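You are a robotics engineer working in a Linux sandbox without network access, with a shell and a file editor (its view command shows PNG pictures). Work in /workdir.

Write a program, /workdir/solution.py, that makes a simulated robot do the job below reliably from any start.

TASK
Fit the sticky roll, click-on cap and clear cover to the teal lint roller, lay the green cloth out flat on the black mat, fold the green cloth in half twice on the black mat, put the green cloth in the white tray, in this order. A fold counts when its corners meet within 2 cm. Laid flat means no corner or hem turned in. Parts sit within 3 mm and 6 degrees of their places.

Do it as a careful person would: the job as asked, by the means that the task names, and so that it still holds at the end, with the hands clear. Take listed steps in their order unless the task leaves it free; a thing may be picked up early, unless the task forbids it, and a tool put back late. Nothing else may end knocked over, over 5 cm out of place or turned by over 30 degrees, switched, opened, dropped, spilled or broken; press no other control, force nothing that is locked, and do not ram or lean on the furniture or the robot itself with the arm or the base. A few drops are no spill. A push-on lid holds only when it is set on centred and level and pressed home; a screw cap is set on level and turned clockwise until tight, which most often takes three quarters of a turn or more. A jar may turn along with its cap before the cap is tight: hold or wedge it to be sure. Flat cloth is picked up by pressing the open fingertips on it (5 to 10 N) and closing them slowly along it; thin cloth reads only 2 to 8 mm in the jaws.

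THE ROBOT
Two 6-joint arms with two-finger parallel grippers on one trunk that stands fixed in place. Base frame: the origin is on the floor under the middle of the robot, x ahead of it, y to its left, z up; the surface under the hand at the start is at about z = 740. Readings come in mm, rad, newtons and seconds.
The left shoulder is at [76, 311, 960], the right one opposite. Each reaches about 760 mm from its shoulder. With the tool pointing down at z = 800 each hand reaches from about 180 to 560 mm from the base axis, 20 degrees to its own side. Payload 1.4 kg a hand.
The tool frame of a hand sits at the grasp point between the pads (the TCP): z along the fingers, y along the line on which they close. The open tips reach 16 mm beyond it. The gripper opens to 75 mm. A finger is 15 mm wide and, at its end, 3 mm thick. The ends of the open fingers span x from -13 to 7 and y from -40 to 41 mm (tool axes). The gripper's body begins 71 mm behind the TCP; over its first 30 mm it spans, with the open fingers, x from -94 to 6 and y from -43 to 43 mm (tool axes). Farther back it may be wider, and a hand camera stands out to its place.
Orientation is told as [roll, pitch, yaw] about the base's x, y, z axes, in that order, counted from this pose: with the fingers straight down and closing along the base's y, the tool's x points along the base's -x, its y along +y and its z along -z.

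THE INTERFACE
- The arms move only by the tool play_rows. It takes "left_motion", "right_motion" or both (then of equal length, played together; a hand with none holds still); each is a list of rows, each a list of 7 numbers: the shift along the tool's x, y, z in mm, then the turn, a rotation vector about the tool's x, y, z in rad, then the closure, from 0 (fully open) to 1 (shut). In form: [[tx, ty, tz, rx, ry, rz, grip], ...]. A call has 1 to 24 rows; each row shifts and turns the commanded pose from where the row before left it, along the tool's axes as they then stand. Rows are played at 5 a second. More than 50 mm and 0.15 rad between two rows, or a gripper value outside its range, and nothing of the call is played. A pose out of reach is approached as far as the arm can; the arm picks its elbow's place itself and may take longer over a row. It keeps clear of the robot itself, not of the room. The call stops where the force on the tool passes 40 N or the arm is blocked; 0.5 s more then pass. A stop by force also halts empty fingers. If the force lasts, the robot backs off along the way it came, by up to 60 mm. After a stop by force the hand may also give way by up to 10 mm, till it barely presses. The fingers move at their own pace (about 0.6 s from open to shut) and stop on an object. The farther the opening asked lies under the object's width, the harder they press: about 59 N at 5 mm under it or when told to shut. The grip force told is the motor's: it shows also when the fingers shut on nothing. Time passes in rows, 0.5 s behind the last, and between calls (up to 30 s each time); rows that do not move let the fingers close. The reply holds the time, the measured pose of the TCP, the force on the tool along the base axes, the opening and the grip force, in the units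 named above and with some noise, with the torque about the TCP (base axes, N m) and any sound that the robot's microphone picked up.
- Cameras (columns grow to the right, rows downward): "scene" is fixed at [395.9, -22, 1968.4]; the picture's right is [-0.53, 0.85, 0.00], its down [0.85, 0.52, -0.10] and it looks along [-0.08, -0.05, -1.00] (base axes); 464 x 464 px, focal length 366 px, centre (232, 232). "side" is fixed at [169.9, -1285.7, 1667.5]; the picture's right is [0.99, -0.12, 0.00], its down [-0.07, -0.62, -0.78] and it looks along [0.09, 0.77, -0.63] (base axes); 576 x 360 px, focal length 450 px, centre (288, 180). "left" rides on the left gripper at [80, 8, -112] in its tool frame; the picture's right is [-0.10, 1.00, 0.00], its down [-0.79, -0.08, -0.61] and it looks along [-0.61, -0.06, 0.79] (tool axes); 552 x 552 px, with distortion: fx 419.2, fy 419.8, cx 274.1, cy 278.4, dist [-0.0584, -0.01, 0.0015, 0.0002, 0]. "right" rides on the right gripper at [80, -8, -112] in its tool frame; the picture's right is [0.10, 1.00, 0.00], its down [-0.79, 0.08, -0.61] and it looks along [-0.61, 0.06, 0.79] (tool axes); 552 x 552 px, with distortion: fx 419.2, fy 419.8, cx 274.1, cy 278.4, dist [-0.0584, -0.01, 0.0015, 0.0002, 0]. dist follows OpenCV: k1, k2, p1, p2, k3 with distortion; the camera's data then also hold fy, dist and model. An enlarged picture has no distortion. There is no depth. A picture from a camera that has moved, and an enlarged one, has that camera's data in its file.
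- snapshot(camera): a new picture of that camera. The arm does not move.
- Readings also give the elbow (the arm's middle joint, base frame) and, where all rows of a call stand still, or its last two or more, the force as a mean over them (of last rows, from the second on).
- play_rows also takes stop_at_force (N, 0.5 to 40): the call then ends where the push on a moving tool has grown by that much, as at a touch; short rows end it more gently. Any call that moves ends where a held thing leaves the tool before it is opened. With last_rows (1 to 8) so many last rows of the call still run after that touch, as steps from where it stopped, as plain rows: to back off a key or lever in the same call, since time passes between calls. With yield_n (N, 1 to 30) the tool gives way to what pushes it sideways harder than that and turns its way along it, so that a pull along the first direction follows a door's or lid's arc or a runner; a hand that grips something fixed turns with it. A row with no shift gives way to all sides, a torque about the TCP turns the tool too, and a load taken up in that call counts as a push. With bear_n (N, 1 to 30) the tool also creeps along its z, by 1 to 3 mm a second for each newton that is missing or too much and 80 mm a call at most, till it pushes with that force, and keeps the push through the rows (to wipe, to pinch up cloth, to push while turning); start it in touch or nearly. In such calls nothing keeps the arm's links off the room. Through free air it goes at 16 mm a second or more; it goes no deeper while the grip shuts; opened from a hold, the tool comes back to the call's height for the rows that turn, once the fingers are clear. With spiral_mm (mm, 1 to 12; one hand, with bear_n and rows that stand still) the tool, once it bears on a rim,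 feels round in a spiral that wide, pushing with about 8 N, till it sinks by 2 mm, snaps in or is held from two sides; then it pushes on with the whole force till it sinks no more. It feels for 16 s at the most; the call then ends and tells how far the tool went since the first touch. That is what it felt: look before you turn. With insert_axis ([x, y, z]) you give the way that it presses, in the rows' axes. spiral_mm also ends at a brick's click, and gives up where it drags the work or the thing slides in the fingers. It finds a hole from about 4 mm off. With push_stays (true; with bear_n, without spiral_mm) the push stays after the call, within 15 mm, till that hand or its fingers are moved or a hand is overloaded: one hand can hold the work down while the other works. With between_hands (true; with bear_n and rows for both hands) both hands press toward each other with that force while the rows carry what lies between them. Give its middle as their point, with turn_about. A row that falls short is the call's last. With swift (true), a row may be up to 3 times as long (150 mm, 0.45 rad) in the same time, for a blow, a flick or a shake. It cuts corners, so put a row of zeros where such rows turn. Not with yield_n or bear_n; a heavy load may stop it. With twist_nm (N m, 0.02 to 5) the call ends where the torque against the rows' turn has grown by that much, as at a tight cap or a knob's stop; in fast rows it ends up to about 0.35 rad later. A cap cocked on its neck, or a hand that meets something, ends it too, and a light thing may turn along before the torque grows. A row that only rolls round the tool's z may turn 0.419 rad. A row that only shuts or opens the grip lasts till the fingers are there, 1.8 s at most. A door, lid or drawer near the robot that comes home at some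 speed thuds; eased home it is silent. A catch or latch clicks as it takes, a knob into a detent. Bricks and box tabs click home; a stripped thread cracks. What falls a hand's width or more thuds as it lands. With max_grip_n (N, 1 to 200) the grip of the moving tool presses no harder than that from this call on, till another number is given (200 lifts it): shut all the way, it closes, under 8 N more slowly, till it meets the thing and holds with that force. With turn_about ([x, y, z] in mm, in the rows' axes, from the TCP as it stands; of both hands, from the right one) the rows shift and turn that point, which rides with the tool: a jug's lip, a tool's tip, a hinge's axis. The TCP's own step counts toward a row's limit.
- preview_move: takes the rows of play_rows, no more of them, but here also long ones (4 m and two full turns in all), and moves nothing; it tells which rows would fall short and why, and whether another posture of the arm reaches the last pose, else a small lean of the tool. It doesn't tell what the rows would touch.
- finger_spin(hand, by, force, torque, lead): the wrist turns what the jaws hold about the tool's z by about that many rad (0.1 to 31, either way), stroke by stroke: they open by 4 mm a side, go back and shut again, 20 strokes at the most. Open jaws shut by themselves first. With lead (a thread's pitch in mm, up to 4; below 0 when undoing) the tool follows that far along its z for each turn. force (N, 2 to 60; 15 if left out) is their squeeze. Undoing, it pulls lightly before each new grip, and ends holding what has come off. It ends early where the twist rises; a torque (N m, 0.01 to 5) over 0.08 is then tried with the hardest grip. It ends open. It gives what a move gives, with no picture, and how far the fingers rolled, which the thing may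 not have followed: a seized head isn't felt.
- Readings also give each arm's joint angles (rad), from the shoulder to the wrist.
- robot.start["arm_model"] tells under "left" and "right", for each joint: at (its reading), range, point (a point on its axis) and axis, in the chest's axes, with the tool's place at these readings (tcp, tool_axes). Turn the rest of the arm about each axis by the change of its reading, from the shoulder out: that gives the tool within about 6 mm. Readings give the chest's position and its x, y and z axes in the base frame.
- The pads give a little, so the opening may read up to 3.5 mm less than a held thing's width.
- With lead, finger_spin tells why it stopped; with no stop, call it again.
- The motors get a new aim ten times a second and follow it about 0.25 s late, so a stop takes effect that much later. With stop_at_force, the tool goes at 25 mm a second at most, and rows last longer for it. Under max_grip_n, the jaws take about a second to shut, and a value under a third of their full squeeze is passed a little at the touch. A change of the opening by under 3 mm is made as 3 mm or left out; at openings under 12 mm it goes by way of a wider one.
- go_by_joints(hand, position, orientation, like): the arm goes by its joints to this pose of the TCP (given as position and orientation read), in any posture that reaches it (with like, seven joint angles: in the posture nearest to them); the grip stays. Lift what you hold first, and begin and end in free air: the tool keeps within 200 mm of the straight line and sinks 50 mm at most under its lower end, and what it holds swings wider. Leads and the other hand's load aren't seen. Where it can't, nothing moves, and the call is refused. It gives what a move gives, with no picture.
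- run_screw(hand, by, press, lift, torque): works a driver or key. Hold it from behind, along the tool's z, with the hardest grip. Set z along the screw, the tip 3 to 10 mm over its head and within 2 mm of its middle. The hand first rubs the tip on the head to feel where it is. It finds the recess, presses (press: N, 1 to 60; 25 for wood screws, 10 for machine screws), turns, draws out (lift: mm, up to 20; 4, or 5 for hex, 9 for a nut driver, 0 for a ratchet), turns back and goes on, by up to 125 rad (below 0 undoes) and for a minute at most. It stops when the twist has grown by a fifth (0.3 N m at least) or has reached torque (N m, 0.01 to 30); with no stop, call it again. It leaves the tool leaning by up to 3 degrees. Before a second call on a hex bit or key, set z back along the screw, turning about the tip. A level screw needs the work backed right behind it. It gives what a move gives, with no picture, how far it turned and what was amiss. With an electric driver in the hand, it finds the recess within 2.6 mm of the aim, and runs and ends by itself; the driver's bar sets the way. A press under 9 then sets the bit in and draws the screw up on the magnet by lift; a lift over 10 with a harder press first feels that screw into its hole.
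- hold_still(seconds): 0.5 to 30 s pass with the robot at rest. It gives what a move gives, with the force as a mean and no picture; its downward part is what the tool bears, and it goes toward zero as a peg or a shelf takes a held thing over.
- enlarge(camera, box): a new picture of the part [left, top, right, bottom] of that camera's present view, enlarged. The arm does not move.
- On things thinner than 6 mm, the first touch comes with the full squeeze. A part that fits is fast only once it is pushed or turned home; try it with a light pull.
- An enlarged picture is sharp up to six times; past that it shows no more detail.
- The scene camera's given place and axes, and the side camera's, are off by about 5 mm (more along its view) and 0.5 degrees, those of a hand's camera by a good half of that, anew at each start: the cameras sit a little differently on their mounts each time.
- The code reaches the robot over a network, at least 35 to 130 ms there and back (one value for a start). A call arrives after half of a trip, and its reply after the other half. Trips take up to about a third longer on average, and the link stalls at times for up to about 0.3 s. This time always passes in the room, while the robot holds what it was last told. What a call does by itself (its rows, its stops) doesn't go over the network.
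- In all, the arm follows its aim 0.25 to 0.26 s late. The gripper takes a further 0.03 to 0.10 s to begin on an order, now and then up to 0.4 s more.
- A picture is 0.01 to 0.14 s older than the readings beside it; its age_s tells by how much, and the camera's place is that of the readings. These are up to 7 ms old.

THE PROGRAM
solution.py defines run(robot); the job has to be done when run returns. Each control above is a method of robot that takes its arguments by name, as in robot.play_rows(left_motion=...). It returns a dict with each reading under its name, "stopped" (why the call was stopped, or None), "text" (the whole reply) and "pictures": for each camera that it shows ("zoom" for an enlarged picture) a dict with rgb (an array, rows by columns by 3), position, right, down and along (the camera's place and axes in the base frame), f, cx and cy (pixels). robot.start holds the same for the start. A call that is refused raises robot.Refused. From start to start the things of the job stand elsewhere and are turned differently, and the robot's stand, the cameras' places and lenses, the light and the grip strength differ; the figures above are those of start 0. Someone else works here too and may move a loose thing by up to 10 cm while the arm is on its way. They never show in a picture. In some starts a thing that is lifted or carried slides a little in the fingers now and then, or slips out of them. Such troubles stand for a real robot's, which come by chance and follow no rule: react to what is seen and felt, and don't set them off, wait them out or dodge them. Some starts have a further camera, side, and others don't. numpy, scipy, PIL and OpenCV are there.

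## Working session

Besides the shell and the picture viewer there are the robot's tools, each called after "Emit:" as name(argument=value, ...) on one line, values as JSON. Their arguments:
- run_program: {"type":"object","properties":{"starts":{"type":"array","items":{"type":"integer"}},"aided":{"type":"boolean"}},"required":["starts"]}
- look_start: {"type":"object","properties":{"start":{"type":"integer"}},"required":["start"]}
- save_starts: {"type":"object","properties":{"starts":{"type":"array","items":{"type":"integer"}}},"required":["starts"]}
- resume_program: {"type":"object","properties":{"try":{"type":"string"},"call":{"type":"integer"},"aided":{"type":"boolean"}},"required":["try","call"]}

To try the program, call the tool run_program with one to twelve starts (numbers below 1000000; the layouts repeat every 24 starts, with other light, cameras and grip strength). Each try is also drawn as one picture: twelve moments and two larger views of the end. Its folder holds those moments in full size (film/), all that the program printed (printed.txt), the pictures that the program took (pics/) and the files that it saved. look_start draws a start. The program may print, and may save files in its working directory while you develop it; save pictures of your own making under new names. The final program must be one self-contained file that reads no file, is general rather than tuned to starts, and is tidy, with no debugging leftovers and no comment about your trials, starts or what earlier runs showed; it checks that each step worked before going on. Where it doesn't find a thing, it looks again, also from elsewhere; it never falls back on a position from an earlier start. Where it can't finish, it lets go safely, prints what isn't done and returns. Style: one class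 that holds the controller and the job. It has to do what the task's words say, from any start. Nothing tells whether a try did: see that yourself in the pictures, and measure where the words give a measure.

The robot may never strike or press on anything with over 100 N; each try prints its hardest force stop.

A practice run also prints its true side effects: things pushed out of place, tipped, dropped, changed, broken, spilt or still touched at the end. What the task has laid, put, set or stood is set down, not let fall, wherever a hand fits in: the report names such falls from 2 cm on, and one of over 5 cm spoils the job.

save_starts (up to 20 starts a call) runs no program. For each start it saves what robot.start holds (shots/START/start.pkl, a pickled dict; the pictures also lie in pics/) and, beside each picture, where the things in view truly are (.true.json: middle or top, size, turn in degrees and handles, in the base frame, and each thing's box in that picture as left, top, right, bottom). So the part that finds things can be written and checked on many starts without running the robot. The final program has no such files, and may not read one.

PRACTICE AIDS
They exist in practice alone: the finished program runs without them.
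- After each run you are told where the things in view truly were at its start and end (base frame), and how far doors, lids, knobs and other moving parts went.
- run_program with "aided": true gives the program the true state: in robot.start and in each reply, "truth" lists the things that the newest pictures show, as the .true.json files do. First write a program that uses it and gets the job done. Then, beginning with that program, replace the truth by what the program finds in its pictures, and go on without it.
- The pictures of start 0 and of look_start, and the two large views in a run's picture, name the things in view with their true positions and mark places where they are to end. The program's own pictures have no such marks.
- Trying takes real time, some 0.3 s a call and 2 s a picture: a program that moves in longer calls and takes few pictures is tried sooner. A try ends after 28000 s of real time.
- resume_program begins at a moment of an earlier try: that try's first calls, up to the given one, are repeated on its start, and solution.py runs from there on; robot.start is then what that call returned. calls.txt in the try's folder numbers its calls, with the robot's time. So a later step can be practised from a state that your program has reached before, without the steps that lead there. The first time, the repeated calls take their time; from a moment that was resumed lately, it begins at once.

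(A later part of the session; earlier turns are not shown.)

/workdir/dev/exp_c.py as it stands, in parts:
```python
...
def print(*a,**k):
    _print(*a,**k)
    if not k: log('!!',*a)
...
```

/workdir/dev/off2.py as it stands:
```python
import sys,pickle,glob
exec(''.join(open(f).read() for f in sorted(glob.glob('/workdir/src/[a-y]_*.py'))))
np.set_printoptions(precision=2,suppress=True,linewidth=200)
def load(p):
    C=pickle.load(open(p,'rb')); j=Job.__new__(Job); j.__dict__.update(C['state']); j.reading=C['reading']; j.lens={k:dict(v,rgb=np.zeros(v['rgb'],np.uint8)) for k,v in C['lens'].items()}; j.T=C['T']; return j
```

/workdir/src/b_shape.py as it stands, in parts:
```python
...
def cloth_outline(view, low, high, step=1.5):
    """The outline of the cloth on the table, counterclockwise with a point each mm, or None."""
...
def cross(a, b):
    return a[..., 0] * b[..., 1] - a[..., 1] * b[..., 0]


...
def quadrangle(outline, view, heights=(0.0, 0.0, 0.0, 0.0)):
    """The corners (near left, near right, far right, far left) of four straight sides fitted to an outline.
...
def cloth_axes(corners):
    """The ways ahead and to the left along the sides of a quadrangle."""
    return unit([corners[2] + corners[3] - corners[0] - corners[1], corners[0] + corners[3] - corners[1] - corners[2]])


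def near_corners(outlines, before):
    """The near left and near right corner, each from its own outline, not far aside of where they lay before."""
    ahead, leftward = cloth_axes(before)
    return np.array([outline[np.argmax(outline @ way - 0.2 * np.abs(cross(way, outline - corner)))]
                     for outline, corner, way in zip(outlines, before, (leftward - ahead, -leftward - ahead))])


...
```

```bash
cd /workdir && cat > dev/hid.py <<'EOF'
exec(open('dev/off2.py').read())
np.set_printoptions(precision=1)
def line_corner(outline,corner,ways,a=10.0,b=36.0):
    for _ in range(1):
        corner=outline[np.argmin(outline@ways.sum(0)/1.0+0.2*np.abs(cross(ways.sum(0),outline-corner)))]
        local=(outline-corner)@ways.T; L=np.arange(a,b,2.0)
        d=[np.array([local[np.abs(local[:,1-k]-l)<1.0,k].min(initial=40.0) for l in L]) for k in (0,1)]
        return corner+np.array([np.median(x) for x in d])@ways
rows=[]
for f in sorted(glob.glob('runs/105*/data.pkl')):
    D=pickle.load(open(f,'rb')); V=D['v']; mat=D['state']['mat']
    for i,v in enumerate(V):
        if v['camera']=='left' and 'first_fold' in v['tag'] and V[i-1]['camera']=='scene' and len(V)>i+4 and [w['camera'] for w in V[i:i+5]]==['left','right','left','right','scene']:
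            def ol(w): return cloth_outline(w,mat[:2]-330,mat[:2]+330)
            c=quadrangle(ol(V[i-1]),V[i-1])[0]; ax=cloth_axes(c); S=ol(V[i+4]); T=np.array(V[i+4]['truth']['green cloth']['own_corners']); T0=np.array(V[i-1]['truth']['green cloth']['own_corners'])
            d=T0[:,:2]-T0[:,:2].mean(0); o=[np.argmax(d@w) for w in ([-1,1],[-1,-1],[1,1],[1,-1])]
            B=[cloth_outline(V[i+k],c[k]-150,c[k]+150,1.0) for k in (0,1)]; A=[cloth_outline(V[i+2+k],c[k]-150,c[k]+150,1.0) for k in (0,1)]
            fb,fa,fs=near_corners(B,c),near_corners(A,c),near_corners([S,S],c)
            for k in (0,1):
                ways=ax*[[1],[2*k-1]]; t=np.maximum(ways@(T[o[k],:2]-T[o[k+2],:2]),0)
                lb,la,ls=(line_corner(x,c[k],ways) for x in (B[k],A[k],S)); q=quadrangle(S,V[i+4],(3,5,12,5))[0][k]
                r=[t,ways@(fb[k]-fa[k]+fs[k]-q),ways@(lb-la),ways@(ls-q),ways@(fb[k]-lb),ways@(lb-q)]; rows.append(r); print(f[9:17],v['tag'][:5],k,*r)
R=np.array(rows)
for k in (0,1):
  for name,X in (('far',R[k::2,1]-R[k::2,0]),('line',R[k::2,2]-R[k::2,0]),('scene-q',R[k::2,3]),('far-line',R[k::2,4]),('abs',R[k::2,5]-R[k::2,0])): print(k,name,X.mean(0),X.std(0))
EOF
python3 dev/hid.py
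```

```text
start20/ 355 f 0 [0. 0.] [10.3 -2.9] [11.8 -0.5] [-1.1 -2.4] [0.3 2.1] [ 9.9 -2.5]
start20/ 355 f 1 [1.1 3. ] [2.3 6.3] [7.  3.9] [-3.8  0.2] [-1.   3.2] [2.  6.9]
start20/ 511 f 0 [0. 0.] [ 3.3 -2.1] [12.3  0.5] [-1.9 -3.8] [-1.8  1. ] [ 9.2 -1.1]
start20/ 511 f 1 [0. 5.] [0.4 5.9] [1.  4.6] [-4.5  1.3] [3.1 1.2] [-3.2  7.8]
start20/ 708 f 0 [12.1  0. ] [-1.5  5.7] [19.4  1.4] [-4.8 -4.6] [1.1 4.3] [13.3 -3.9]
start20/ 708 f 1 [0. 4.] [4.1 2. ] [ 8.2 -0.2] [-4.8  0.7] [1.2 3.1] [3.1 2.7]
start20/ 878 f 0 [2.5 0. ] [ 7.8 -1.2] [ 8.  -0.1] [-0.8 -3.5] [1.6 4.6] [ 7.6 -3.1]
start20/ 878 f 1 [0.  5.4] [-10.   16.1] [-8.1  7.1] [-2.2  3.6] [-0.   3.4] [-10.4  13. ]
start20/ 1082  0 [1.2 0. ] [ 4.6 -2.9] [ 7.4 -0.7] [ 1.  -4.4] [1.4 3.3] [ 8.3 -5.5]
start20/ 1082  1 [0.  3.1] [-9.2  7.9] [-9.4  3.8] [-3.4  2.4] [3.2 2.9] [-12.7   8.3]
start319 259 f 0 [2.9 0. ] [ 8.1 -1.2] [12.  -0.1] [-2.1 -4.6] [0.7 3.4] [ 8.6 -5.1]
start319 259 f 1 [0. 2.] [2.7 5. ] [3.9 0.1] [-3.9  1.5] [1.9 3.9] [-1.   3.8]
start319 488 f 0 [5. 0.] [-2.4  3.3] [7.5 0. ] [-4.2 -3.5] [1.5 3.6] [ 2.8 -4.1]
start319 488 f 1 [0. 7.] [6.4 6.4] [6. 6.] [-1.3  0.2] [1.8 0.7] [2.6 8.7]
start319 662 f 0 [0. 0.] [ 2.  -0.5] [ 5.2 -0.1] [-2.2 -4.2] [0.8 4.4] [ 1.8 -3.5]
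start319 662 f 1 [0. 6.] [1.1 9.9] [-0.2  5. ] [-1.   2.3] [2.5 0.8] [-1.6  9. ]
start319 950 f 0 [14.4  0. ] [22.3 -2.9] [21.2 -0.7] [ 0.4 -5.9] [2.7 5. ] [18.9 -6.4]
start319 950 f 1 [0.  7.1] [-8.  14.4] [-4.6  8.1] [-5.1  3.9] [2.2 2.2] [-10.6  13.2]
start332 271 f 0 [0. 0.] [5.3 1.5] [-1.3 -1.4] [-1.6 -0.3] [9.2 6.6] [-4.4 -2.4]
start332 271 f 1 [0. 4.] [8.  5.5] [9.5 4.9] [-0.6 -0.8] [0.5 3.4] [7.2 6.4]
start332 438 f 0 [0. 0.] [ 9.  -4.1] [11.  -3.3] [ 0.5 -1.9] [0.8 0.3] [ 8.8 -5.3]
start332 438 f 1 [0.7 6. ] [-4.6 10.8] [-3.9  8.1] [-0.7  1. ] [0.1 4.9] [-6.2 11.3]
start332 757 f 0 [4.9 0. ] [5.9 1.6] [9.1 2. ] [-3.7 -0.4] [1.4 0.3] [3.8 0.9]
start332 757 f 1 [0. 8.] [6.9 7.4] [5.5 6.6] [-1.6  0. ] [3.4 1.4] [2.8 8.8]
start332 909 f 0 [6.1 0. ] [2.9 4.9] [12.  -1.1] [ 0.5 -1.6] [1.7 5.7] [10.5 -4.4]
start332 909 f 1 [3.1 6. ] [-0.5 12.7] [0.2 8.1] [-2.3  2.1] [1.3 5.4] [-2.5 11.8]
start332 1136  0 [7.5 0. ] [-0.  10.6] [12.1  1.2] [-1.4 -0.6] [2.7 5.4] [8.3 0.6]
start332 1136  1 [1.4 6.9] [4.3 9.6] [4.5 6. ] [-0.7  0.7] [0.7 3.3] [3.5 8. ]
start333 280 f 0 [0. 0.] [ 2.9 -5.5] [ 3.  -4.5] [-1.7 -1.6] [1.4 5.2] [ 0.7 -6.7]
start333 280 f 1 [0. 4.] [7.5 5.2] [6.8 2.7] [-1.2 -1.8] [1.7 4.5] [6.5 3.2]
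start333 468 f 0 [3.1 0. ] [1.1 9.5] [8.5 0.8] [-3.9 -1.8] [3.4 4.5] [ 3.4 -0.2]
start333 468 f 1 [0.  5.9] [11.2  1.1] [9. 4.] [-0.1 -0.7] [0.5 1.4] [9.2 5.3]
0 far [1.4 0.9] [6.4 4.6]
0 line [ 6.2 -0.4] [3.4 1.6]
0 scene-q [-1.7 -2.8] [1.7 1.7]
0 far-line [1.8 3.7] [2.2 1.9]
0 abs [ 3.2 -3.3] [4.1 2.3]
1 far [1.  2.7] [6.3 3.7]
1 line [ 1.8 -0.3] [5.9 1.7]
1 scene-q [-2.3  1. ] [1.6 1.5]
1 far-line [1.5 2.9] [1.2 1.4]
1 abs [-1.1  2.8] [6.4 2.6]
```

```bash
cd /workdir && cat >> dev/hid.py <<'EOF'
print()
for f in sorted(glob.glob('runs/105*/data.pkl')):
    D=pickle.load(open(f,'rb')); V=D['v']; mat=D['state']['mat']
    for i,v in enumerate(V):
        if v['camera']=='left' and 'first_fold' in v['tag'] and V[i-1]['camera']=='scene' and len(V)>i+4 and [w['camera'] for w in V[i:i+5]]==['left','right','left','right','scene']:
            def ol(w): return cloth_outline(w,mat[:2]-330,mat[:2]+330)
            c=quadrangle(ol(V[i-1]),V[i-1])[0]; ax=cloth_axes(c); T0,T1,T2=(np.array(V[i+m]['truth']['green cloth']['own_corners']) for m in (-1,0,4))
            d=T0[:,:2]-T0[:,:2].mean(0); o=[np.argmax(d@w) for w in ([-1,1],[-1,-1],[1,1],[1,-1])]; s=''
            for k in (0,1):
                lb,la=(line_corner(cloth_outline(V[i+m+k],c[k]-150,c[k]+150,1.0),c[k],ax*[[1],[2*k-1]]) for m in (0,2))
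                s+=f" | true drag {(T1-T0)[o[k],0]:3.0f} then {(T2-T1)[o[k],0]:3.0f} top {T2[o[k+2],0]-T2[o[k],0]:3.0f}; seen drag {(lb-c[k])[0]:5.1f} then {(la-lb)[0]:5.1f} dq {np.degrees(V[i+2+k]['joints']-V[i+k]['joints'])[3:]}".ljust(98)
            print(f[9:17],v['tag'][:4],s)
EOF
python3 dev/hid.py | tail -16
```

```text
start20/ 355   | true drag   8 then  -9 top   1; seen drag   8.3 then -11.7 dq [ 0.5  1.  -0.5]                  | true drag  12 then  -1 top  -1; seen drag   6.5 then  -6.9 dq [ 0.8 -0.5  0.2]                 
start20/ 511   | true drag   4 then  -7 top   2; seen drag   1.0 then -12.3 dq [-0.1  1.2 -0.4]                  | true drag  15 then  -1 top   2; seen drag  12.2 then  -1.0 dq [-0.5 -0.4  0.1]                 
start20/ 708   | true drag   9 then  -7 top -12; seen drag   8.7 then -19.4 dq [0.9 0.7 0.1]                     | true drag  11 then  -6 top   1; seen drag   6.3 then  -8.2 dq [ 0.2 -0.9 -0.3]                 
start20/ 878   | true drag   8 then  -5 top  -2; seen drag   7.5 then  -8.0 dq [ 0.5  0.6 -0.2]                  | true drag  11 then  10 top   7; seen drag   7.0 then   8.5 dq [-0.2 -0.2 -0. ]                 
start20/ 1082  | true drag   7 then  -6 top  -1; seen drag   5.8 then  -7.3 dq [ 0.7  0.8 -0.2]                  | true drag  24 then   8 top   1; seen drag  18.5 then   9.6 dq [ 0.2 -0.3 -0.1]                 
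start319 259   | true drag   4 then -10 top  -3; seen drag   0.4 then -12.0 dq [ 0.8  0.8 -0.4]                  | true drag   8 then  -4 top   2; seen drag   2.6 then  -3.9 dq [-0.1 -0.7  0.4]                 
start319 488   | true drag  16 then  -2 top  -5; seen drag  13.2 then  -7.5 dq [ 0.   0.6 -0.6]                  | true drag   4 then  -7 top   4; seen drag   0.9 then  -6.0 dq [-0.5 -0.8 -0.2]                 
start319 662   | true drag   8 then  -3 top   2; seen drag   5.5 then  -5.2 dq [ 0.   0.6 -0.2]                  | true drag   9 then   0 top   3; seen drag   8.0 then   0.3 dq [-0.1 -0.7 -0.2]                 
start319 950   | true drag  10 then  -7 top -14; seen drag  10.4 then -21.1 dq [ 0.1  0.7 -0.3]                  | true drag  20 then   4 top   4; seen drag  18.7 then   4.8 dq [-0.5 -0.8  0.1]                 
start332 271   | true drag   4 then  -4 top   0; seen drag   2.9 then   1.3 dq [ 0.1  0.8 -0.2]                  | true drag   7 then  -9 top   1; seen drag   5.1 then  -9.5 dq [ 0.2 -0.4  0.2]                 
start332 438   | true drag   9 then  -8 top   0; seen drag   5.7 then -11.2 dq [-0.   0.4 -0.2]                  | true drag   5 then   8 top  -1; seen drag   3.2 then   3.4 dq [ 0.2 -0.4 -0.3]                 
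start332 757   | true drag   7 then  -1 top  -5; seen drag   5.2 then  -9.1 dq [ 0.1  1.  -0.2]                  | true drag   5 then  -8 top   3; seen drag   6.0 then  -5.5 dq [-0.3 -0.2  0. ]                 
start332 909   | true drag   7 then  -3 top  -6; seen drag   3.7 then -12.0 dq [0.4 0.3 0.2]                     | true drag  12 then   3 top  -3; seen drag  11.3 then  -0.1 dq [ 0.1 -0.8  0.3]                 
start332 1136  | true drag   5 then  -3 top  -7; seen drag   0.5 then -12.1 dq [0.7 0.7 0.1]                     | true drag   5 then  -2 top  -1; seen drag   2.1 then  -4.2 dq [-0.2 -0.5 -0. ]                 
start333 280   | true drag  13 then  -3 top   7; seen drag   9.0 then  -3.0 dq [ 0.3  1.1 -0.3]                  | true drag   7 then  -8 top  12; seen drag   3.8 then  -6.8 dq [ 0.3 -0.8  0.2]                 
start333 468   | true drag  14 then  -6 top  -3; seen drag  11.0 then  -8.5 dq [0.3 0.5 0.3]                     | true drag  -4 then  -9 top   6; seen drag  -1.9 then  -9.0 dq [ 0.1 -0.9  0.1]                 
```

```bash
cd /workdir && sed -n '/^#3[89][0-9] /,$p' runs/105_start333/log.txt | grep -v "carry\|smoothed\|opened\|patted" | cut -c1-250 | head -40; grep -h "passed its limit" -B2 -A1 runs/105*/log.txt | cut -c1-250
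```

```text
#380 t=659 r=654  released [[302, -643, 759], [316, -652, 751], [313, -649, 750], [309, -650, 747]] open 0.26 top 781
#383 t=662 r=656 SEE A=24.6 sides [157, 157, 160, 156] stray 5.0 [[302, -643, 759], [316, -652, 751], [313, -649, 750], [309, -650, 747]] open 0.26 top 781
#389 t=671 r=669  pinch ['draw_out'] [('r', 4.4, [343, -538, 749], [-40, 4])] [[296, -620, 757], [312, -636, 751], [310, -633, 749], [302, -632, 746]] open 0.23 top 785
#393 t=684 r=699  released [[472, 102, 758], [432, -5, 743], [264, -116, 742], [520, 54, 742]] open 0.42 top 791
#397 t=691 r=703 SEE A=40.7 sides [49, 309, 220, 373] stray 55.0 [[473, 102, 758], [432, -5, 743], [264, -116, 742], [520, 54, 742]] open 0.42 top 791
#404 t=708 r=716  pinch ['lay_out'] [('l', 3.3, [490, 70, 737], [-139, 5]), ('r', 3.3, [259, -91, 741], [49, 5])] [[475, 104, 751], [430, -3, 742], [248, -102, 743], [500, 78, 742]] open 0.38 top 792
#415 t=738 r=755 SEE A=99.3 sides [310, 314, 318, 318] stray 4.1 [[584, 31, 742], [588, -289, 742], [274, -294, 747], [271, 17, 751]] open 0.98 top 752
#415 t=738 r=755 FLAT [[269, 18], [277, -292], [590, -287], [587, 31]]
checkpoint flat at call 415
#422 t=751 r=765  MISS first_fold [('left', 0.0, 0, ([577, 19, 738], [-1, 1, 12]), [580, 21, 737], [-89, 33]), ('right', 3.3, 0, ([571, -272, 741], [3, 0, 11]), [558, -273, 740], [91, 12])] [[599, 21, 742], [558, -290, 745], [274, -291, 746], [284, 2
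!! Trying again: the fingers missed the cloth
  #424 play_rows t=755.6: stopped in row 8 (left hand): the arm was blocked (hand on something outside); the commanded pose is now the measured one
#425 t=756 r=771  released [[599, 21, 742], [558, -290, 746], [274, -291, 746], [284, 27, 751]] open 0.99 top 759
  #427 play_rows t=764.4: right hand out of reach, approached as far as the arm can: row 6 (row 6: joint 4 at its end (1 is at the shoulder); short by 4.0 mm and 0.035 rad)
#428 t=765 r=780  released [[599, 21, 742], [580, -296, 742], [274, -291, 746], [284, 27, 751]] open 1.0 top 751
#432 t=772 r=784 SEE A=100.1 sides [319, 311, 315, 321] stray 3.7 [[599, 21, 742], [580, -296, 742], [274, -291, 746], [284, 27, 751]] open 1.0 top 751
#432 t=772 r=784 FLAT [[280, 29], [274, -290], [585, -292], [601, 23]]
checkpoint flat at call 432
  #436 play_rows t=782.2: stopped in row 4 (left hand): the force on the tool passed its limit at 40 N (the readings are from after the stop); the commanded pose is now the measured one
!! Trying again: a hand met something on its way to the cloth
#442 t=790 r=796 SEE A=100.6 sides [318, 317, 317, 317] stray 3.5 [[597, 29, 742], [589, -290, 742], [276, -291, 746], [284, 27, 751]] open 1.0 top 751
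#442 t=790 r=796 FLAT [[280, 28], [274, -290], [591, -288], [597, 29]]
checkpoint flat at call 442
  #448 play_rows t=803.6: stopped in row 2 (left hand): the force on the tool passed its limit at 40 N (the readings are from after the stop); the commanded pose is now the measured one
#451 t=806 r=809  MISS first_fold [('left', 0.0, 1, ([560, 21, 746], [3, -2, 2]), [559, 22, 746], [-81, 44]), ('right', 3.0, 0, ([582, -272, 742], [0, -1, 0]), [580, -272, 743], [90, 16])] [[598, 27, 742], [573, -289, 742], [286, -295, 745], [282, 24
!! Trying again: the fingers missed the cloth
#453 t=810 r=813  released [[598, 27, 742], [574, -289, 742], [286, -295, 745], [283, 23, 751]] open 0.99 top 757
#455 t=813 r=818  released [[600, 20, 742], [543, -292, 744], [285, -295, 745], [283, 24, 751]] open 0.96 top 762
#459 t=820 r=823 SEE A=99.6 sides [320, 306, 315, 321] stray 3.9 [[599, 22, 742], [586, -291, 742], [285, -295, 745], [283, 24, 751]] open 1.0 top 752
#459 t=820 r=823 FLAT [[279, 26], [284, -294], [590, -290], [600, 25]]
checkpoint flat at call 459
#466 t=833 r=831  pinch ['first_fold'] [('l', 3.0, [579, 8, 738], [-89, 46]), ('r', 3.3, [559, -274, 740], [90, 13])] [[578, 17, 742], [558, -291, 743], [281, -289, 745], [297, 29, 751]] open 0.95 top 756
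#473 t=842 r=846  targets {'left': [321, 5], 'right': [315, -281]}
#484 t=857 r=860 SEE A=51.0 sides [325, 160, 321, 157] stray 5.4 [[288, 19, 758], [278, -294, 754], [272, -288, 745], [291, 30, 749]] open 0.52 top 761
   gaps [12.8 10.2] [[[-3, 8], [5, -3], [-2, 8], [2, 8]], [[0, 7], [5, 1], [4, 1], [10, 3]]]
#484 t=857 r=860 FOLD1 [323, 161, 320, 158] lags [[2, 8], [10, 3]]
checkpoint f1 at call 484
#490 t=869 r=870  pinch ['second_fold'] [('r', 7.0, [354, -14, 741], [-1, 6])] [[302, 27, 755], [279, -285, 753], [272, -279, 746], [321, 27, 742]] open 0.48 top 770
#493 t=875 r=883  targets {'right': [353, -225]}
#506 t=900 r=907 SEE A=25.5 sides [163, 155, 159, 163] stray 9.2 [[280, -288, 747], [277, -281, 745], [273, -275, 742], [283, -282, 752]] open 0.27 top 780
#607 t=1126 r=1230   carry 11 [(4.1, [298, 45, 753]), (2.0, [286, -111, 744])] [[290, 137, 795], [286, -111, 762], [579, -124, 743], [353, 83, 742]] open 0.47 top 796
#608 t=1127 r=1231    opened [[264, 158, 763], [283, -127, 745], [580, -124, 743], [355, 84, 742]] open 0.52 top 781
  #609 play_rows t=1129.2: stopped in row 6 (right hand): the force on the tool passed its limit at 40 N (the readings are from after the stop); the commanded pose is now the measured one
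#613 t=1133 r=1238  smoothed [[261, 160, 763], [272, -132, 747], [580, -124, 743], [355, 84, 742]] open 0.53 top 780
--
#432 t=772 r=784 FLAT [[280, 29], [274, -290], [585, -292], [601, 23]]
checkpoint flat at call 432
  #436 play_rows t=782.2: stopped in row 4 (left hand): the force on the tool passed its limit at 40 N (the readings are from after the stop); the commanded pose is now the measured one
!! Trying again: a hand met something on its way to the cloth
--
#442 t=790 r=796 FLAT [[280, 28], [274, -290], [591, -288], [597, 29]]
checkpoint flat at call 442
  #448 play_rows t=803.6: stopped in row 2 (left hand): the force on the tool passed its limit at 40 N (the readings are from after the stop); the commanded pose is now the measured one
#451 t=806 r=809  MISS first_fold [('left', 0.0, 1, ([560, 21, 746], [3, -2, 2]), [559, 22, 746], [-81, 44]), ('right', 3.0, 0, ([582, -272, 742], [0, -1, 0]), [580, -272, 743], [90, 16])] [[598, 27, 742], [573, -289, 742], [286, -295, 745], [282, 24
```

```bash
cd /workdir; ls; wc -l src/*.py; cat build.sh; cat dev/mk.sh; ls runs | tail -20
```

```text
__pycache__
build.sh
dev
pics
runs
shots
solution.py
src
start0
   374 src/a_head.py
   290 src/b_parts.py
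   209 src/b_shape.py
   435 src/c_ctrl.py
   467 src/d_roller.py
   453 src/e_cloth.py
    50 src/y_job.py
     4 src/z_run.py
  2282 total
#!/bin/bash
# usage: build.sh [experiment file [checkpoints...]]
cd /workdir
if [ -n "$1" ]; then cat src/[a-y]_*.py dev/dbg.py "$1" > solution.py; shift
 python3 - "$@" >> solution.py <<'P'
import sys,base64,zlib,pickle
R={}
for f in sys.argv[1:]:
    b=open(f,'rb').read(); C=pickle.loads(b); R[tuple(C['reading']['left_position'])+tuple(C['reading']['right_position'])+(C['reading']['time'],)]=base64.b64encode(zlib.compress(b)); print(f,'resume at call',C['n'],file=sys.stderr)
print('RESUMES=',R)
P
else cat src/[a-z]_*.py > solution.py; fi
python3 -m py_compile solution.py && date
#!/bin/bash
# mk.sh "parts" ckpts...
cd /workdir; p=$1; shift; cat dev/tr_asm.py dev/tr_cl.py $(for x in $p; do echo dev/$x.py; done) > dev/exp_c.py; ./build.sh dev/exp_c.py "$@"
099_start16
100_start16
101_start312
101_start319
102_start313
102_start314
102_start315
102_start316
102_start317
102_start318
102_start332
102_start333
102_start334
102_start335
103_start314
104_start335
105_start20
105_start319
105_start332
105_start333
```

```bash
cd /workdir; cat src/e_cloth.py
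```

```text
    # ------------------------------------------------------------ seeing cloth and tray

    def table_views(self):
        """Pictures of the table: from the scene camera, from the hands at several places, and from the side."""
        self.park()
        yield self.look("scene")
        for hand in HANDS:
            for x, y in ((420.0, 80.0), (420.0, 330.0), (350.0, 560.0)):
                if self.watch(hand, on_table([x, SIDE[hand] * y])):
                    yield self.look(hand)
            self.park(hand)
        if "side" in self.lens:
            yield self.look("side")

    def see_cloth(self):
        """The outline of the cloth, seen with the arms out of the way."""
        low, high = self.mat[:2] + TABLE_LOW, self.mat[:2] + TABLE_HIGH
        for view in self.table_views():
            outline = cloth_outline(view, low, high)
            if outline is not None:
                view = self.look(view["camera"], on_table(np.vstack([outline + shift for shift in 30.0 * SQUARE])))
                self.note_cloth(view)
                closer = cloth_outline(view, low, high)
                self.view, self.outline = view, outline if closer is None else closer
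                return self.outline
        raise Trouble("the cloth is not to be seen")

    def check_folded(self, heights, length, beneath, tolerance):
        """Check that the cloth as last seen is as long as given, half its side deep, and that its layers meet.

        `beneath` names the corners to check, near left (0) or right (1), with the places where lower layers
        were last seen to end. Returns the corners, and how far inside those checked the layers end at most.
        """
        corners, stray = quadrangle(self.outline, self.view, heights)
        if stray > 14.0 or np.abs(side_lengths(corners) - [length, CLOTH_SIDE / 2 - 3.0] * 2).max() > 18.0:
            raise Trouble("the cloth is not neatly folded")
        lags = []
        for index, places in beneath.items():
            ways = cloth_axes(corners) * [[1], [2 * index - 1]]
            lower = np.maximum((np.reshape(places, (-1, 2)) - corners[index]) @ ways.T, 0.0)
            ends = np.vstack([layer_corners(self.view, self.outline, corners[index], ways), lower])
            if pdist(ends).max() > tolerance:
                raise Trouble("the corners of the cloth lie %.0f mm apart" % pdist(ends).max())
            lags.append(ends[2:].max(axis=0).clip(0.0))
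        return corners, lags

    def see_tray(self):
        """Find the tray within the right arm's reach, and keep clear of its rim."""
        for view in self.table_views():
            rough = find_tray(view, np.array([170.0, -900.0]), (760.0, 100.0), 4.0, 0.0)
            guess = self.tray if rough is None else rough
            if guess is None:
                continue
            view = self.look(view["camera"], around(guess, 155.0, 0.0, TRAY_RIM))
            closer = find_tray(view, guess[:2] - 160.0, guess[:2] + 160.0, 2.0, 0.7)
            if closer is not None or rough is not None:
                self.tray = rough if closer is None else closer
                rim = resampled(np.vstack([SQUARE, SQUARE[0]]), 49) * TRAY_SIDE / 2 @ turn(2, self.tray[2])[:2, :2].T
                self.obstacles["tray"] = [(*point, 3.0, TABLE + TRAY_RIM) for point in self.tray[:2] + rim]
                return
        raise Trouble("the tray is not to be seen")

    def see_close(self, hand, near):
        """The outline of the cloth near a place, as the hand that is folding it sees it."""
        outline = cloth_outline(self.look(hand), near - 150.0, near + 150.0, 1.0)
        if outline is None:
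            raise Trouble("the %s hand does not see the cloth" % hand)
        return outline

    # ------------------------------------------------------------ handling the cloth

    def least_tilt(self, hand, tip, yaws, wanted):
        """For each yaw the tilt nearest to a wanted one at which the fingertips get to a point."""
        tilts = deg(np.arange(-12, 46, 4))
        joints = self.joints_for(hand, tip_pose(tip, tool_pose(np.zeros(3), yaws[:, None], tilts)[..., :3, :3]))
        return tilts[(np.minimum(self.joint_room(joints), 0.1) - 0.01 * np.abs(tilts - wanted)).argmax(axis=1)]

    def carry_paths(self, hand, tips, yaws, tilts):
        """Joint angles that take the fingertips through points, leaning outward where the reach needs it."""
        out = bearing(hand, tips)
        upright = turn(2, -out) @ tool_pose(np.zeros(3), yaws, tilts)[..., :3, :3]

        def joints(leans):
            return self.joints_for(hand, tip_pose(tips, turn(2, out) @ turn(1, -leans) @ upright))

        leans = deg(np.arange(0, 76, 5))
        needed = leans[np.minimum(self.joint_room(joints(leans[:, None, None])), 0.07).argmax(axis=0)]
        needed[:, 1:-1] = ndimage.uniform_filter1d(ndimage.maximum_filter1d(needed, 3), 3)[:, 1:-1]
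        return joints(needed)

    def carry_options(self, hand, way, turns, opening):
        """Ways to pinch at the first station of a way and to carry along it, as (cost, joint path), best first.

        A station holds the place of the fingertips and how far the hand has got with its turn, from 0 to 1.
        `turns` lists the yaws at both ends that may be used, each pair with its cost.
        """
        way = resampled(way, FINE * (len(way) - 1) + 1)
        tips, progress = way[:, :3], way[:, 3]
        first, last, costs = np.tile(turns, (3, 1)).T
        wanted = np.repeat(deg([4, 24, -12]), len(turns))[:, None]
        low, high = self.least_tilt(hand, tips[0], first, wanted), self.least_tilt(hand, tips[-1], last, wanted)
        paths = self.carry_paths(hand, tips, first[:, None] + np.outer(last - first, progress),
                                 low[:, None] + np.outer(high - low, progress))
        level = np.abs(self.pose_at(hand, paths[:, 0])[:, 2, 1]) < 0.02
        smooth = np.abs(np.diff(paths, axis=1)).max(axis=(1, 2)) < 0.8
        usable = level & smooth & (self.joint_room(paths).min(axis=1) > 0.02)
        awkward = 3.0 * np.abs(low - np.clip(low, deg(-4), deg(24))) + 0.3 * (wanted[:, 0] < 0)
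        costs = costs + 0.4 * (np.abs(low) + np.abs(high)) + awkward
        paths, costs = paths[usable], costs[usable]
        gaps = self.clearance(hand, paths, ("table", "cloth", "arm"), opening).min(axis=1)
        costs = costs + np.maximum(0.0, 25.0 - gaps) / 30.0
        return [(costs[i], paths[i]) for i in np.argsort(costs) if gaps[i] > 8.0]

    def plan_carry(self, ways, turns, opening=PINCH):
        """The cost and the joint paths of the best way to carry with one hand or both, or None."""
        def postures(hand, path):
            return np.vstack([self.joints_for(hand, shifted(self.pose_at(hand, path[0]), HOVER * UP)), path[::2]])

        def apart(paths):
            return self.arms_apart("left", *(postures(hand, paths[hand]) for hand in HANDS), opening).min()

        options = [self.carry_options(hand, ways[hand], turns[hand], opening)[:10] for hand in ways]
        for pair in sorted(itertools.product(*options), key=lambda pair: sum(cost for cost, _ in pair)):
            paths = {hand: path for hand, (_, path) in zip(ways, pair)}
            if len(paths) == 1 or apart(paths) > 28.0:
                return sum(cost for cost, _ in pair), paths
        return None

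    @staticmethod
    def edge_turns(hand, before, after, flip):
        """Yaws for holding an edge that turns from `before` to `after` (0 is along y), and their costs.

        The fingers best close across the edge, and must do so if the cloth is flipped over about it.
        """
        across = -SIDE[hand] * np.pi / 2
        slants = SIDE[hand] * deg(np.array([0, 8, 15, 25, 45, -15, -30] + ([] if flip else [60, 75, 90, 105, 120])))
        endings = [(-1.0, 1.5), (-0.5, 2.2)] if flip else [(1.0, 0.5)]
        first, last = before + across, after + across
        return np.vstack([np.column_stack([first + slants, last + share * slants, cost * np.abs(slants)])
                          for share, cost in endings])

    def held_point(self, hand, path, inward):
        """The point of the cloth that a pinch brings to the fingertips: that under the inner finger."""
        pose = self.pose_at(hand, path[0])
        return fingertips(pose)[:2] + PINCH / 2 * pose[:2, 1] * np.sign(pose[:2, 1] @ inward)

    def nudged(self, hand, path, shifts):
        """A joint path shifted over the table, as far as the arm reaches."""
        moved = self.joints_for(hand, shifted(self.pose_at(hand, path), np.insert(shifts, 2, 0.0, axis=-1)))
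        return np.where(self.joint_room(moved)[:, None] > -0.05, moved, path)

    def set_grips(self, hands, widths, **options):
        self.play({hand: [self.aim[hand]] * len(widths) for hand in hands},
                  {hand: 1.0 - np.asarray(widths) / OPENING for hand in hands}, **options)

    def touch_down(self, poses, force):
        """Bring the fingertips down at these poses, and press with them."""
        self.travel_together({hand: shifted(pose, HOVER * UP) for hand, pose in poses.items()}, 20.0)
        if self.follow({hand: self.line_path(hand, [shifted(pose, 12.0 * UP)]) for hand, pose in poses.items()}, 100.0):
            raise Trouble("a hand met something on its way to the cloth")
        ends = {hand: shifted(pose, (pose - self.pose(hand))[:3, 3] * [0.7, 0.7, 0.0]) for hand, pose in poses.items()}
        self.follow({hand: self.line_path(hand, [end]) for hand, end in ends.items()}, 60.0)
        self.press(poses, force)

    def press(self, hands, force):
        pushes = -force * np.outer([0.5, 1.0], UP)
        self.play({hand: self.motor_aims(hand, np.tile(self.goal[hand], (2, 1)), pushes) for hand in hands})

    def pinch(self, paths, opening=PINCH, slope=0.0):
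        """Press the open fingertips on the cloth where the paths begin, and close them slowly.

        They slope down toward the cloth's edge by so much, so that one reaches the table beside a pile of layers.
        """
        middle, poses = self.outline.mean(axis=0), {}
        for hand, path in paths.items():
            pose = self.pose_at(hand, path[0])
            outward = pose[:3, 1] * np.sign(pose[:2, 1] @ (pose[:2, 3] - middle))
            lean = (slope + RETRY_SLOPES[self.misses[hand] % len(RETRY_SLOPES)]) * np.cross(UP, outward)
            poses[hand] = tip_pose(fingertips(pose), Rotation.from_rotvec(lean).as_matrix() @ pose[:3, :3])
        self.set_grips(paths, [opening], max_grip_n=200)
        self.touch_down(poses, PINCH_FORCE)
        self.set_grips(paths, [0.0], max_grip_n=50)
        self.misses.update({hand: 0 if self.holds_cloth(hand) else self.misses[hand] + 1 for hand in paths})
        if not all(self.holds_cloth(hand) for hand in paths):
            raise Trouble("the fingers missed the cloth")

    def holds_cloth(self, hand):
        return self.grip[hand] > 0.99 and self.width(hand) > 1.0

    def carry(self, paths, first, last, speed):
        """Carry the cloth from one station of the paths to another."""
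        stopped = self.follow({hand: path[FINE * first + 1:FINE * last + 1] for hand, path in paths.items()}, speed, 4)
        if stopped or not all(self.holds_cloth(hand) for hand in paths):
            raise Trouble("the cloth could not be carried: %s" % (stopped or "it slipped out of the fingers"))

    def lift_off(self, hands):
        paths = {hand: self.line_path(hand, [shifted(self.goal_pose(hand), 55.0 * UP)]) for hand in hands}
        self.follow({hand: np.clip(path, JOINT_LOW, JOINT_HIGH) for hand, path in paths.items()}, 100.0)

    def release(self, hands, opening=PINCH):
        """Open the fingers slowly and lift them off the cloth."""
        self.set_grips(hands, [15.0, opening])
        self.lift_off(hands)

    def smooth_out(self, hands, outward, flap, pile):
        """Let go of an edge that lies on a pile so high, and stroke the flap that was held down and outward."""
        self.set_grips(hands, [15.0, PINCH])
        paths = {}
        for hand in hands:
            pose = self.goal_pose(hand)
            way = unit(pose[:3, 1] * [1, 1, 0]) * np.sign(pose[:2, 1] @ outward)
            start = on_table(fingertips(pose)) + PINCH / 2 * way + pile * UP
            stations = np.array([start + flap * (ahead * way + height * UP) for ahead, height in STROKE])
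            paths[hand] = np.clip(self.line_path(hand, tip_pose(stations, pose[:3, :3])), JOINT_LOW, JOINT_HIGH)
        self.follow(paths, 80.0)
        self.press(hands, PAT_FORCE)
        self.lift_off(hands)

    def pat(self, hand, point, yaw):
        """Press the cloth flat at a point."""
        tilt = self.least_tilt(hand, on_table(point), np.array([yaw]), 0.0)[0]
        pose = tip_pose(on_table(point) + 6.0 * UP, tool_pose(np.zeros(3), yaw, tilt)[:3, :3])
        self.set_grips([hand], [15.0], max_grip_n=200)
        self.touch_down({hand: pose}, PAT_FORCE)
        self.lift_off([hand])

    def put_cloth_down(self):
        """Lay down what is still held of the cloth, and open both hands."""
        shut = sorted((hand for hand in HANDS if self.grip[hand] > 0.99), key=self.holds_cloth)
        for hand in shut:
            if hand == shut[-1] and self.holds_cloth(hand) and self.pose(hand)[2, 3] > TABLE + 60.0:
                self.park(OTHER[hand])
                place = np.array([self.mat[0] - 60.0, self.mat[1] + 40.0, TABLE + 30.0])
                self.travel(hand, tool_pose(place, bearing(hand, place), deg(30)), ignore=("cloth",), speed=150.0)
            self.release([hand])

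    # ------------------------------------------------------------ spreading the cloth

    def plan_drag(self, hand, point, middle):
        """A way to lift the cloth by one point, and to draw it out across the mat."""
        x, y = max(self.mat[0] - 70.0, 400.0), max(self.mat[1] - 170.0, -250.0)
        places = [[*point, 2], [*point, 30], [*middle, 160], [*middle, 410],
                  [x, y, 410], [x, y + 110, 330], [x, y + 400, 25], [x, y + 420, 5]]
        way = np.column_stack([places + TABLE * UP, [0, 0, 0.2, 0.5, 1, 1, 1, 1]])
        slants = deg(np.arange(-90, 91, 15))
        turns = np.column_stack([bearing(hand, point) + slants, bearing(hand, places[-1]) + slants, np.abs(slants)])
        return self.plan_carry({hand: way}, {hand: turns})

    def draw_out(self, outline, anywhere):
        """Lift the cloth by an outlying corner, or by any point well inside it, and draw it out across the mat."""
        middle, tips = outline.mean(axis=0), sharp_points(outline, deg(30))
        merits = np.linalg.norm(outline[tips] - middle, axis=1) * (1.0 + 0.5 * squareness(outline)[tips])
        merits *= self.random.uniform(0.9, 1.0, len(tips)) * [self.novelty(outline[tip]) for tip in tips]
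        corners = [inside(outline, tip, 26.0) for tip in tips[np.argsort(-merits)]]
        inner = [(middle + outline[index]) / 2 for index in self.random.integers(len(outline), size=12)]
        for point in inner + corners if anywhere else corners + inner:
            plans = [plan for plan in (self.plan_drag(hand, point, middle) for hand in HANDS) if plan]
            if plans:
                paths = min(plans, key=lambda plan: plan[0])[1]
                self.tried = [point]
                self.pinch(paths)
                self.carry(paths, 0, 4, 220.0)
                self.carry(paths, 4, 7, 180.0)
                self.tried = [fingertips(self.pose(hand))[:2] for hand in paths]
                return self.release(paths)
        raise Trouble("the cloth is out of reach")

    def novelty(self, point):
        """Less than 1 for a point at which the cloth was held last."""
        return 0.7 if any(np.linalg.norm(point - tried) < 60.0 for tried in self.tried) else 1.0

    def plan_lay(self, left, right, flip):
        """A way to hang the cloth from two points of an edge, and to lay it out on the mat toward the robot."""
        swing = wrapped(np.pi / 2 - direction(left - right))
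        if abs(swing) > deg(125):
            return None
        x, y = max(self.mat[0] - MAT_SIZE[0] / 2 + 36.0, 278.0), np.clip(0.0, self.mat[1] - 72.0, self.mat[1] + 72.0)
        middle = (left + right) / 2
        way = np.array([[*middle, 2, 0], [*middle, 30, 0], [*(middle + [480.0, y]) / 2, 335, 0.6]]
                       + [[x + ahead, y, height, 1] for ahead, height in LAYING]) + [0, 0, TABLE, 0]
        angles = np.pi / 2 + swing * (way[:, 3] - 1.0)
        leftward = np.column_stack([np.cos(angles), np.sin(angles), np.zeros((len(way), 2))])
        halves = np.linalg.norm(left - right) / 2 * leftward
        plan = self.plan_carry({hand: way + SIDE[hand] * halves for hand in HANDS},
                               {hand: self.edge_turns(hand, -swing, 0.0, flip) for hand in HANDS})
        return plan and (plan[0] + 0.3 * abs(swing), plan[1])

    def lay_out(self, outline):
        """Hang the cloth from the likeliest stretch of its hem and lay it out; returns whether there is one."""
        grips = [(merit * self.random.uniform(0.85, 1.0) * np.sqrt(self.novelty(first) * self.novelty(second)),
                  first, second) for merit, first, second in edge_grips(outline) if merit > 0.2]
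        choices = []
        for merit, first, second in sorted(grips, key=lambda grip: -grip[0])[:14]:
            plans = [self.plan_lay(first, second, False), self.plan_lay(second, first, True)]
            choices += [(merit * np.exp(-0.1 * plan[0]), plan[1], first, second) for plan in plans if plan]
        if not choices:
            return False
        _, paths, *self.tried = max(choices, key=lambda choice: choice[0])
        inward = (self.tried[1] - self.tried[0])[::-1] * [-1, 1]
        tips = {hand: fingertips(self.pose_at(hand, path))[:, :2] for hand, path in paths.items()}
        for hand in HANDS:
            toward = unit(tips[OTHER[hand]] - tips[hand])
            gathered = (self.held_point(hand, paths[hand], inward) - tips[hand][0]) @ toward[0]
            paths[hand][1:] = self.nudged(hand, paths[hand][1:], gathered * toward[1:])
        self.pinch(paths)
        self.carry(paths, 0, 3, 190.0)
        self.carry(paths, 3, 9, 70.0)
        self.carry(paths, 9, 11, 150.0)
        self.tried = [fingertips(self.pose(hand))[:2] for hand in paths]
        self.smooth_out(paths, [-1.0, 0.0], 22.0, 3.0)
        return True

    def on_mat(self, points):
        return np.all(np.abs((points - self.mat[:2]) @ turn(2, self.mat[2])[:2, :2]) < MAT_SIZE / 2 + 3.0)

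    def spread(self):
        """Lay the cloth out flat on the mat, where it can be folded. Returns its corners."""
        most_open, in_vain = 0.0, 0
        for _ in range(30):
            try:
                self.put_cloth_down()
                outline = self.see_cloth()
                corners, stray = quadrangle(outline, self.view)
                flat = stray < 9.5 and np.abs(side_lengths(corners) - CLOTH_SIDE).max() < 10.0
                if flat and self.on_mat(corners) and self.plan_first_fold(corners):
                    return corners
                share = area(outline) / CLOTH_SIDE ** 2
                in_vain = 0 if flat or share > most_open + 0.04 else in_vain + 1
                most_open = max(most_open, share)
                if share < 0.3 or in_vain > 2 or not self.lay_out(outline):
                    most_open = 0.0
                    self.draw_out(outline, stray < 15.0 and share < 0.6)
            except SETBACKS as setback:
                print("Trying again:", setback)
        raise Trouble("the cloth could not be laid flat")

    # ------------------------------------------------------------ folding the cloth

    def plan_first_fold(self, corners):
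        """Joint paths that bring the far corners of the flat cloth onto the near ones, or None."""
        ahead, leftward = cloth_axes(corners)
        yaw, inner = direction(ahead), corners - INSET * np.outer([1, -1, -1, 1], leftward)
        turns = {hand: self.edge_turns(hand, yaw, yaw, True)[:4] * [1, 1, 4] for hand in HANDS}
        for inset in (INSET, INSET + 6.0):
            ways = {hand: fold_arc(inner[far] - inset * ahead, inner[near] + (inset + 12.0) * ahead, 1.0, 10.0)
                    for hand, near, far in (("left", 0, 3), ("right", 1, 2))}
            plan = self.plan_carry(ways, turns)
            if plan:
                return plan[1]
        return None

    def land(self, paths, targets):
        """Carry the cloth down the last stretch of a fold, so that the fingertips end at these places."""
        shares = np.clip((np.arange(5 * FINE + 1) - 4 * FINE) / (FINE / 2), 0.0, 1.0)
        shifts = {hand: targets[hand] - fingertips(self.pose_at(hand, path[-1]))[:2] for hand, path in paths.items()}
        paths = {hand: self.nudged(hand, path, np.outer(shares, shifts[hand])) for hand, path in paths.items()}
        self.carry(paths, 4, 5, 100.0)
        for hand in paths:
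            pose = self.pose(hand)
            self.settle(hand, shifted(pose, np.append(targets[hand] - fingertips(pose)[:2], 0.0)), 2.0)

    def first_fold(self, corners, tolerance):
        """Fold the far half of the cloth onto the near one with both hands. Returns what `check_folded` tells.

        The hands look at the near corners from the same places before and after, to tell what the fold has hidden.
        """
        paths, axes = self.plan_first_fold(corners), cloth_axes(corners)
        held = np.array([axes @ (self.held_point(hand, paths[hand], -axes[0]) - corners[far])
                         for hand, far in zip(HANDS, (3, 2))])
        self.pinch(paths)
        tips = np.array([fingertips(self.pose(hand))[:2] for hand in HANDS])
        self.carry(paths, 0, 4, 120.0)
        lookouts = {hand: self.goal_pose(hand) for hand in HANDS}
        lower = near_corners(map(self.see_close, HANDS, corners), corners)
        if abs(np.linalg.norm(lower[0] - lower[1]) - CLOTH_SIDE) > 20.0:
            raise Trouble("the lower half of the cloth does not lie flat")
        leftward = unit(lower[0] - lower[1])
        ahead = leftward[::-1] * [1, -1]
        flaps = (CLOTH_SIDE - (tips - lower) @ ahead - held[:, 0]) / 2 - CREASE
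        sideways = held[:, 1].mean() - STAGGER + np.array([1, -1]) * (np.linalg.norm(tips[0] - tips[1]) / 2 + 2.0)
        self.land(paths, dict(zip(HANDS, lower.mean(axis=0) + np.outer(flaps, ahead) + np.outer(sideways, leftward))))
        self.smooth_out(paths, -ahead, flaps.mean(), 6.0)
        self.tried = lower + CLOTH_SIDE / 2 * ahead
        self.follow({hand: self.line_path(hand, [pose]) for hand, pose in lookouts.items()}, 120.0)
        hidden = lower - near_corners(map(self.see_close, HANDS, corners), corners)
        beneath = dict(enumerate(near_corners([self.see_cloth()] * 2, corners) + hidden))
        return self.check_folded((3.0, 5.0, 12.0, 5.0), CLOTH_SIDE + 4.0, beneath, tolerance)

    def second_fold(self, corners, lags, tolerance):
        """Fold the left half of the cloth onto the right one. Returns the new corners.

        The pinch drags and turns the lower half a little; what it gathers of it makes the flap longer.
        """
        ahead, leftward = axes = cloth_axes(corners)
        start, end = (corners[near] + 0.45 * (corners[far] - corners[near]) for near, far in ((0, 3), (1, 2)))
        way, yaw = fold_arc(start - WIDE_INSET * leftward, end + SPRING * leftward, 1.1, 16.0), direction(ahead)
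        plan = self.plan_carry({"right": way}, {"right": np.array([[yaw, yaw, 0.0]])}, WIDE_PINCH)
        if plan is None:
            raise Trouble("the folded cloth is out of reach")
        self.pinch(plan[1], WIDE_PINCH, 0.045)
        held = axes @ (fingertips(self.pose("right"))[:2] - corners[0])
        self.carry(plan[1], 0, 4, 120.0)
        slant, drag = right_edge((self.see_close("right", end) - corners[1]) @ axes.T)
        lower = corners[1] + [120.0 * slant - 1.0, drag + 1.5] @ axes
        flap = SPRING + (drag - USUAL_DRAG) + 0.7 * (held[1] + USUAL_HOLD)
        self.land(plan[1], {"right": lower + [held[0] + RECESS + (lags[1][0] - lags[0][0]) / 2, flap] @ axes})
        self.smooth_out(plan[1], -leftward, flap - 10.0, 12.0)
        self.pat("right", lower + 20.0 * (ahead + leftward), yaw + deg(50))
        self.see_cloth()
        beneath = {1: [lower, lower + lags[1] @ axes]}
        return self.check_folded((4.0, 5.0, 16.0, 16.0), CLOTH_SIDE / 2, beneath, tolerance)[0]

    def stow(self, corners, tolerance):
        """Take the folded cloth where its four corners lie, and lay it into the tray.

        Both fingertips stand on the mat beside the corners, so that they sweep up every layer.
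        """
        self.see_tray()
        inward, diagonal = unit(np.sum(cloth_axes(corners), axis=0)), np.linalg.norm(corners[3] - corners[1])
        start, hanging, yaw = corners[1] + CORNER_INSET * inward, diagonal - CORNER_INSET, self.tray[2] + np.pi / 4
        back = np.array([np.cos(yaw), np.sin(yaw)])
        end = self.tray[:2] - (diagonal / 2 - CORNER_INSET + 2.0) * back
        lifting = ((0.0, 2.0), (0.0, 25.0), (0.5 * hanging, 0.6 * hanging), (0.7 * hanging, hanging + 50.0))
        lowering = ((0.95 * hanging, hanging + 50.0), (0.9 * hanging, hanging + 5.0), (0.6 * hanging, 0.75 * hanging),
                    (15.0, 40.0), (0.0, TRAY_FLOOR + 10.0))
        way = np.array([[*(start + distance * inward), TABLE + height, 0.0] for distance, height in lifting]
                       + [[*(end + distance * back), TABLE + height, 1.0] for distance, height in lowering])
        plan = self.plan_carry({"right": way}, {"right": np.array([[direction(inward), yaw, 0.0]])})
        if plan is None:
            raise Trouble("the tray is out of reach")
        self.pinch(plan[1], OPENING)
        self.carry(plan[1], 0, 4, 150.0)
        self.carry(plan[1], 4, 8, 120.0)
        self.release(plan[1], 60.0)
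        for ahead, leftward in ((-5.0, 42.0), (14.0, 14.0), (-4.0, -4.0)):
            self.pat("right", end + turn(2, self.tray[2])[:2, :2] @ [ahead, leftward], yaw)
        self.see_tray()
        self.see_cloth()
        corners = self.check_folded((10.0, 10.0, 18.0, 18.0), CLOTH_SIDE / 2, {1: []}, tolerance)[0]
        if np.abs((corners - self.tray[:2]) @ turn(2, self.tray[2])[:2, :2]).max() > TRAY_SIDE / 2:
            raise Trouble("the cloth is not all in the tray")

    def tidy_cloth(self):
        """Spread the cloth, fold it twice and stow it; begin anew if a step goes wrong."""
        for tolerance in MEETING:
            corners = self.spread()
            try:
                corners, lags = self.first_fold(corners, tolerance + 2.0)
                return self.stow(self.second_fold(corners, lags, tolerance), tolerance + 2.5)
            except SETBACKS as setback:
                print("Trying again:", setback)
        raise Trouble("the cloth could not be folded and stowed")
```

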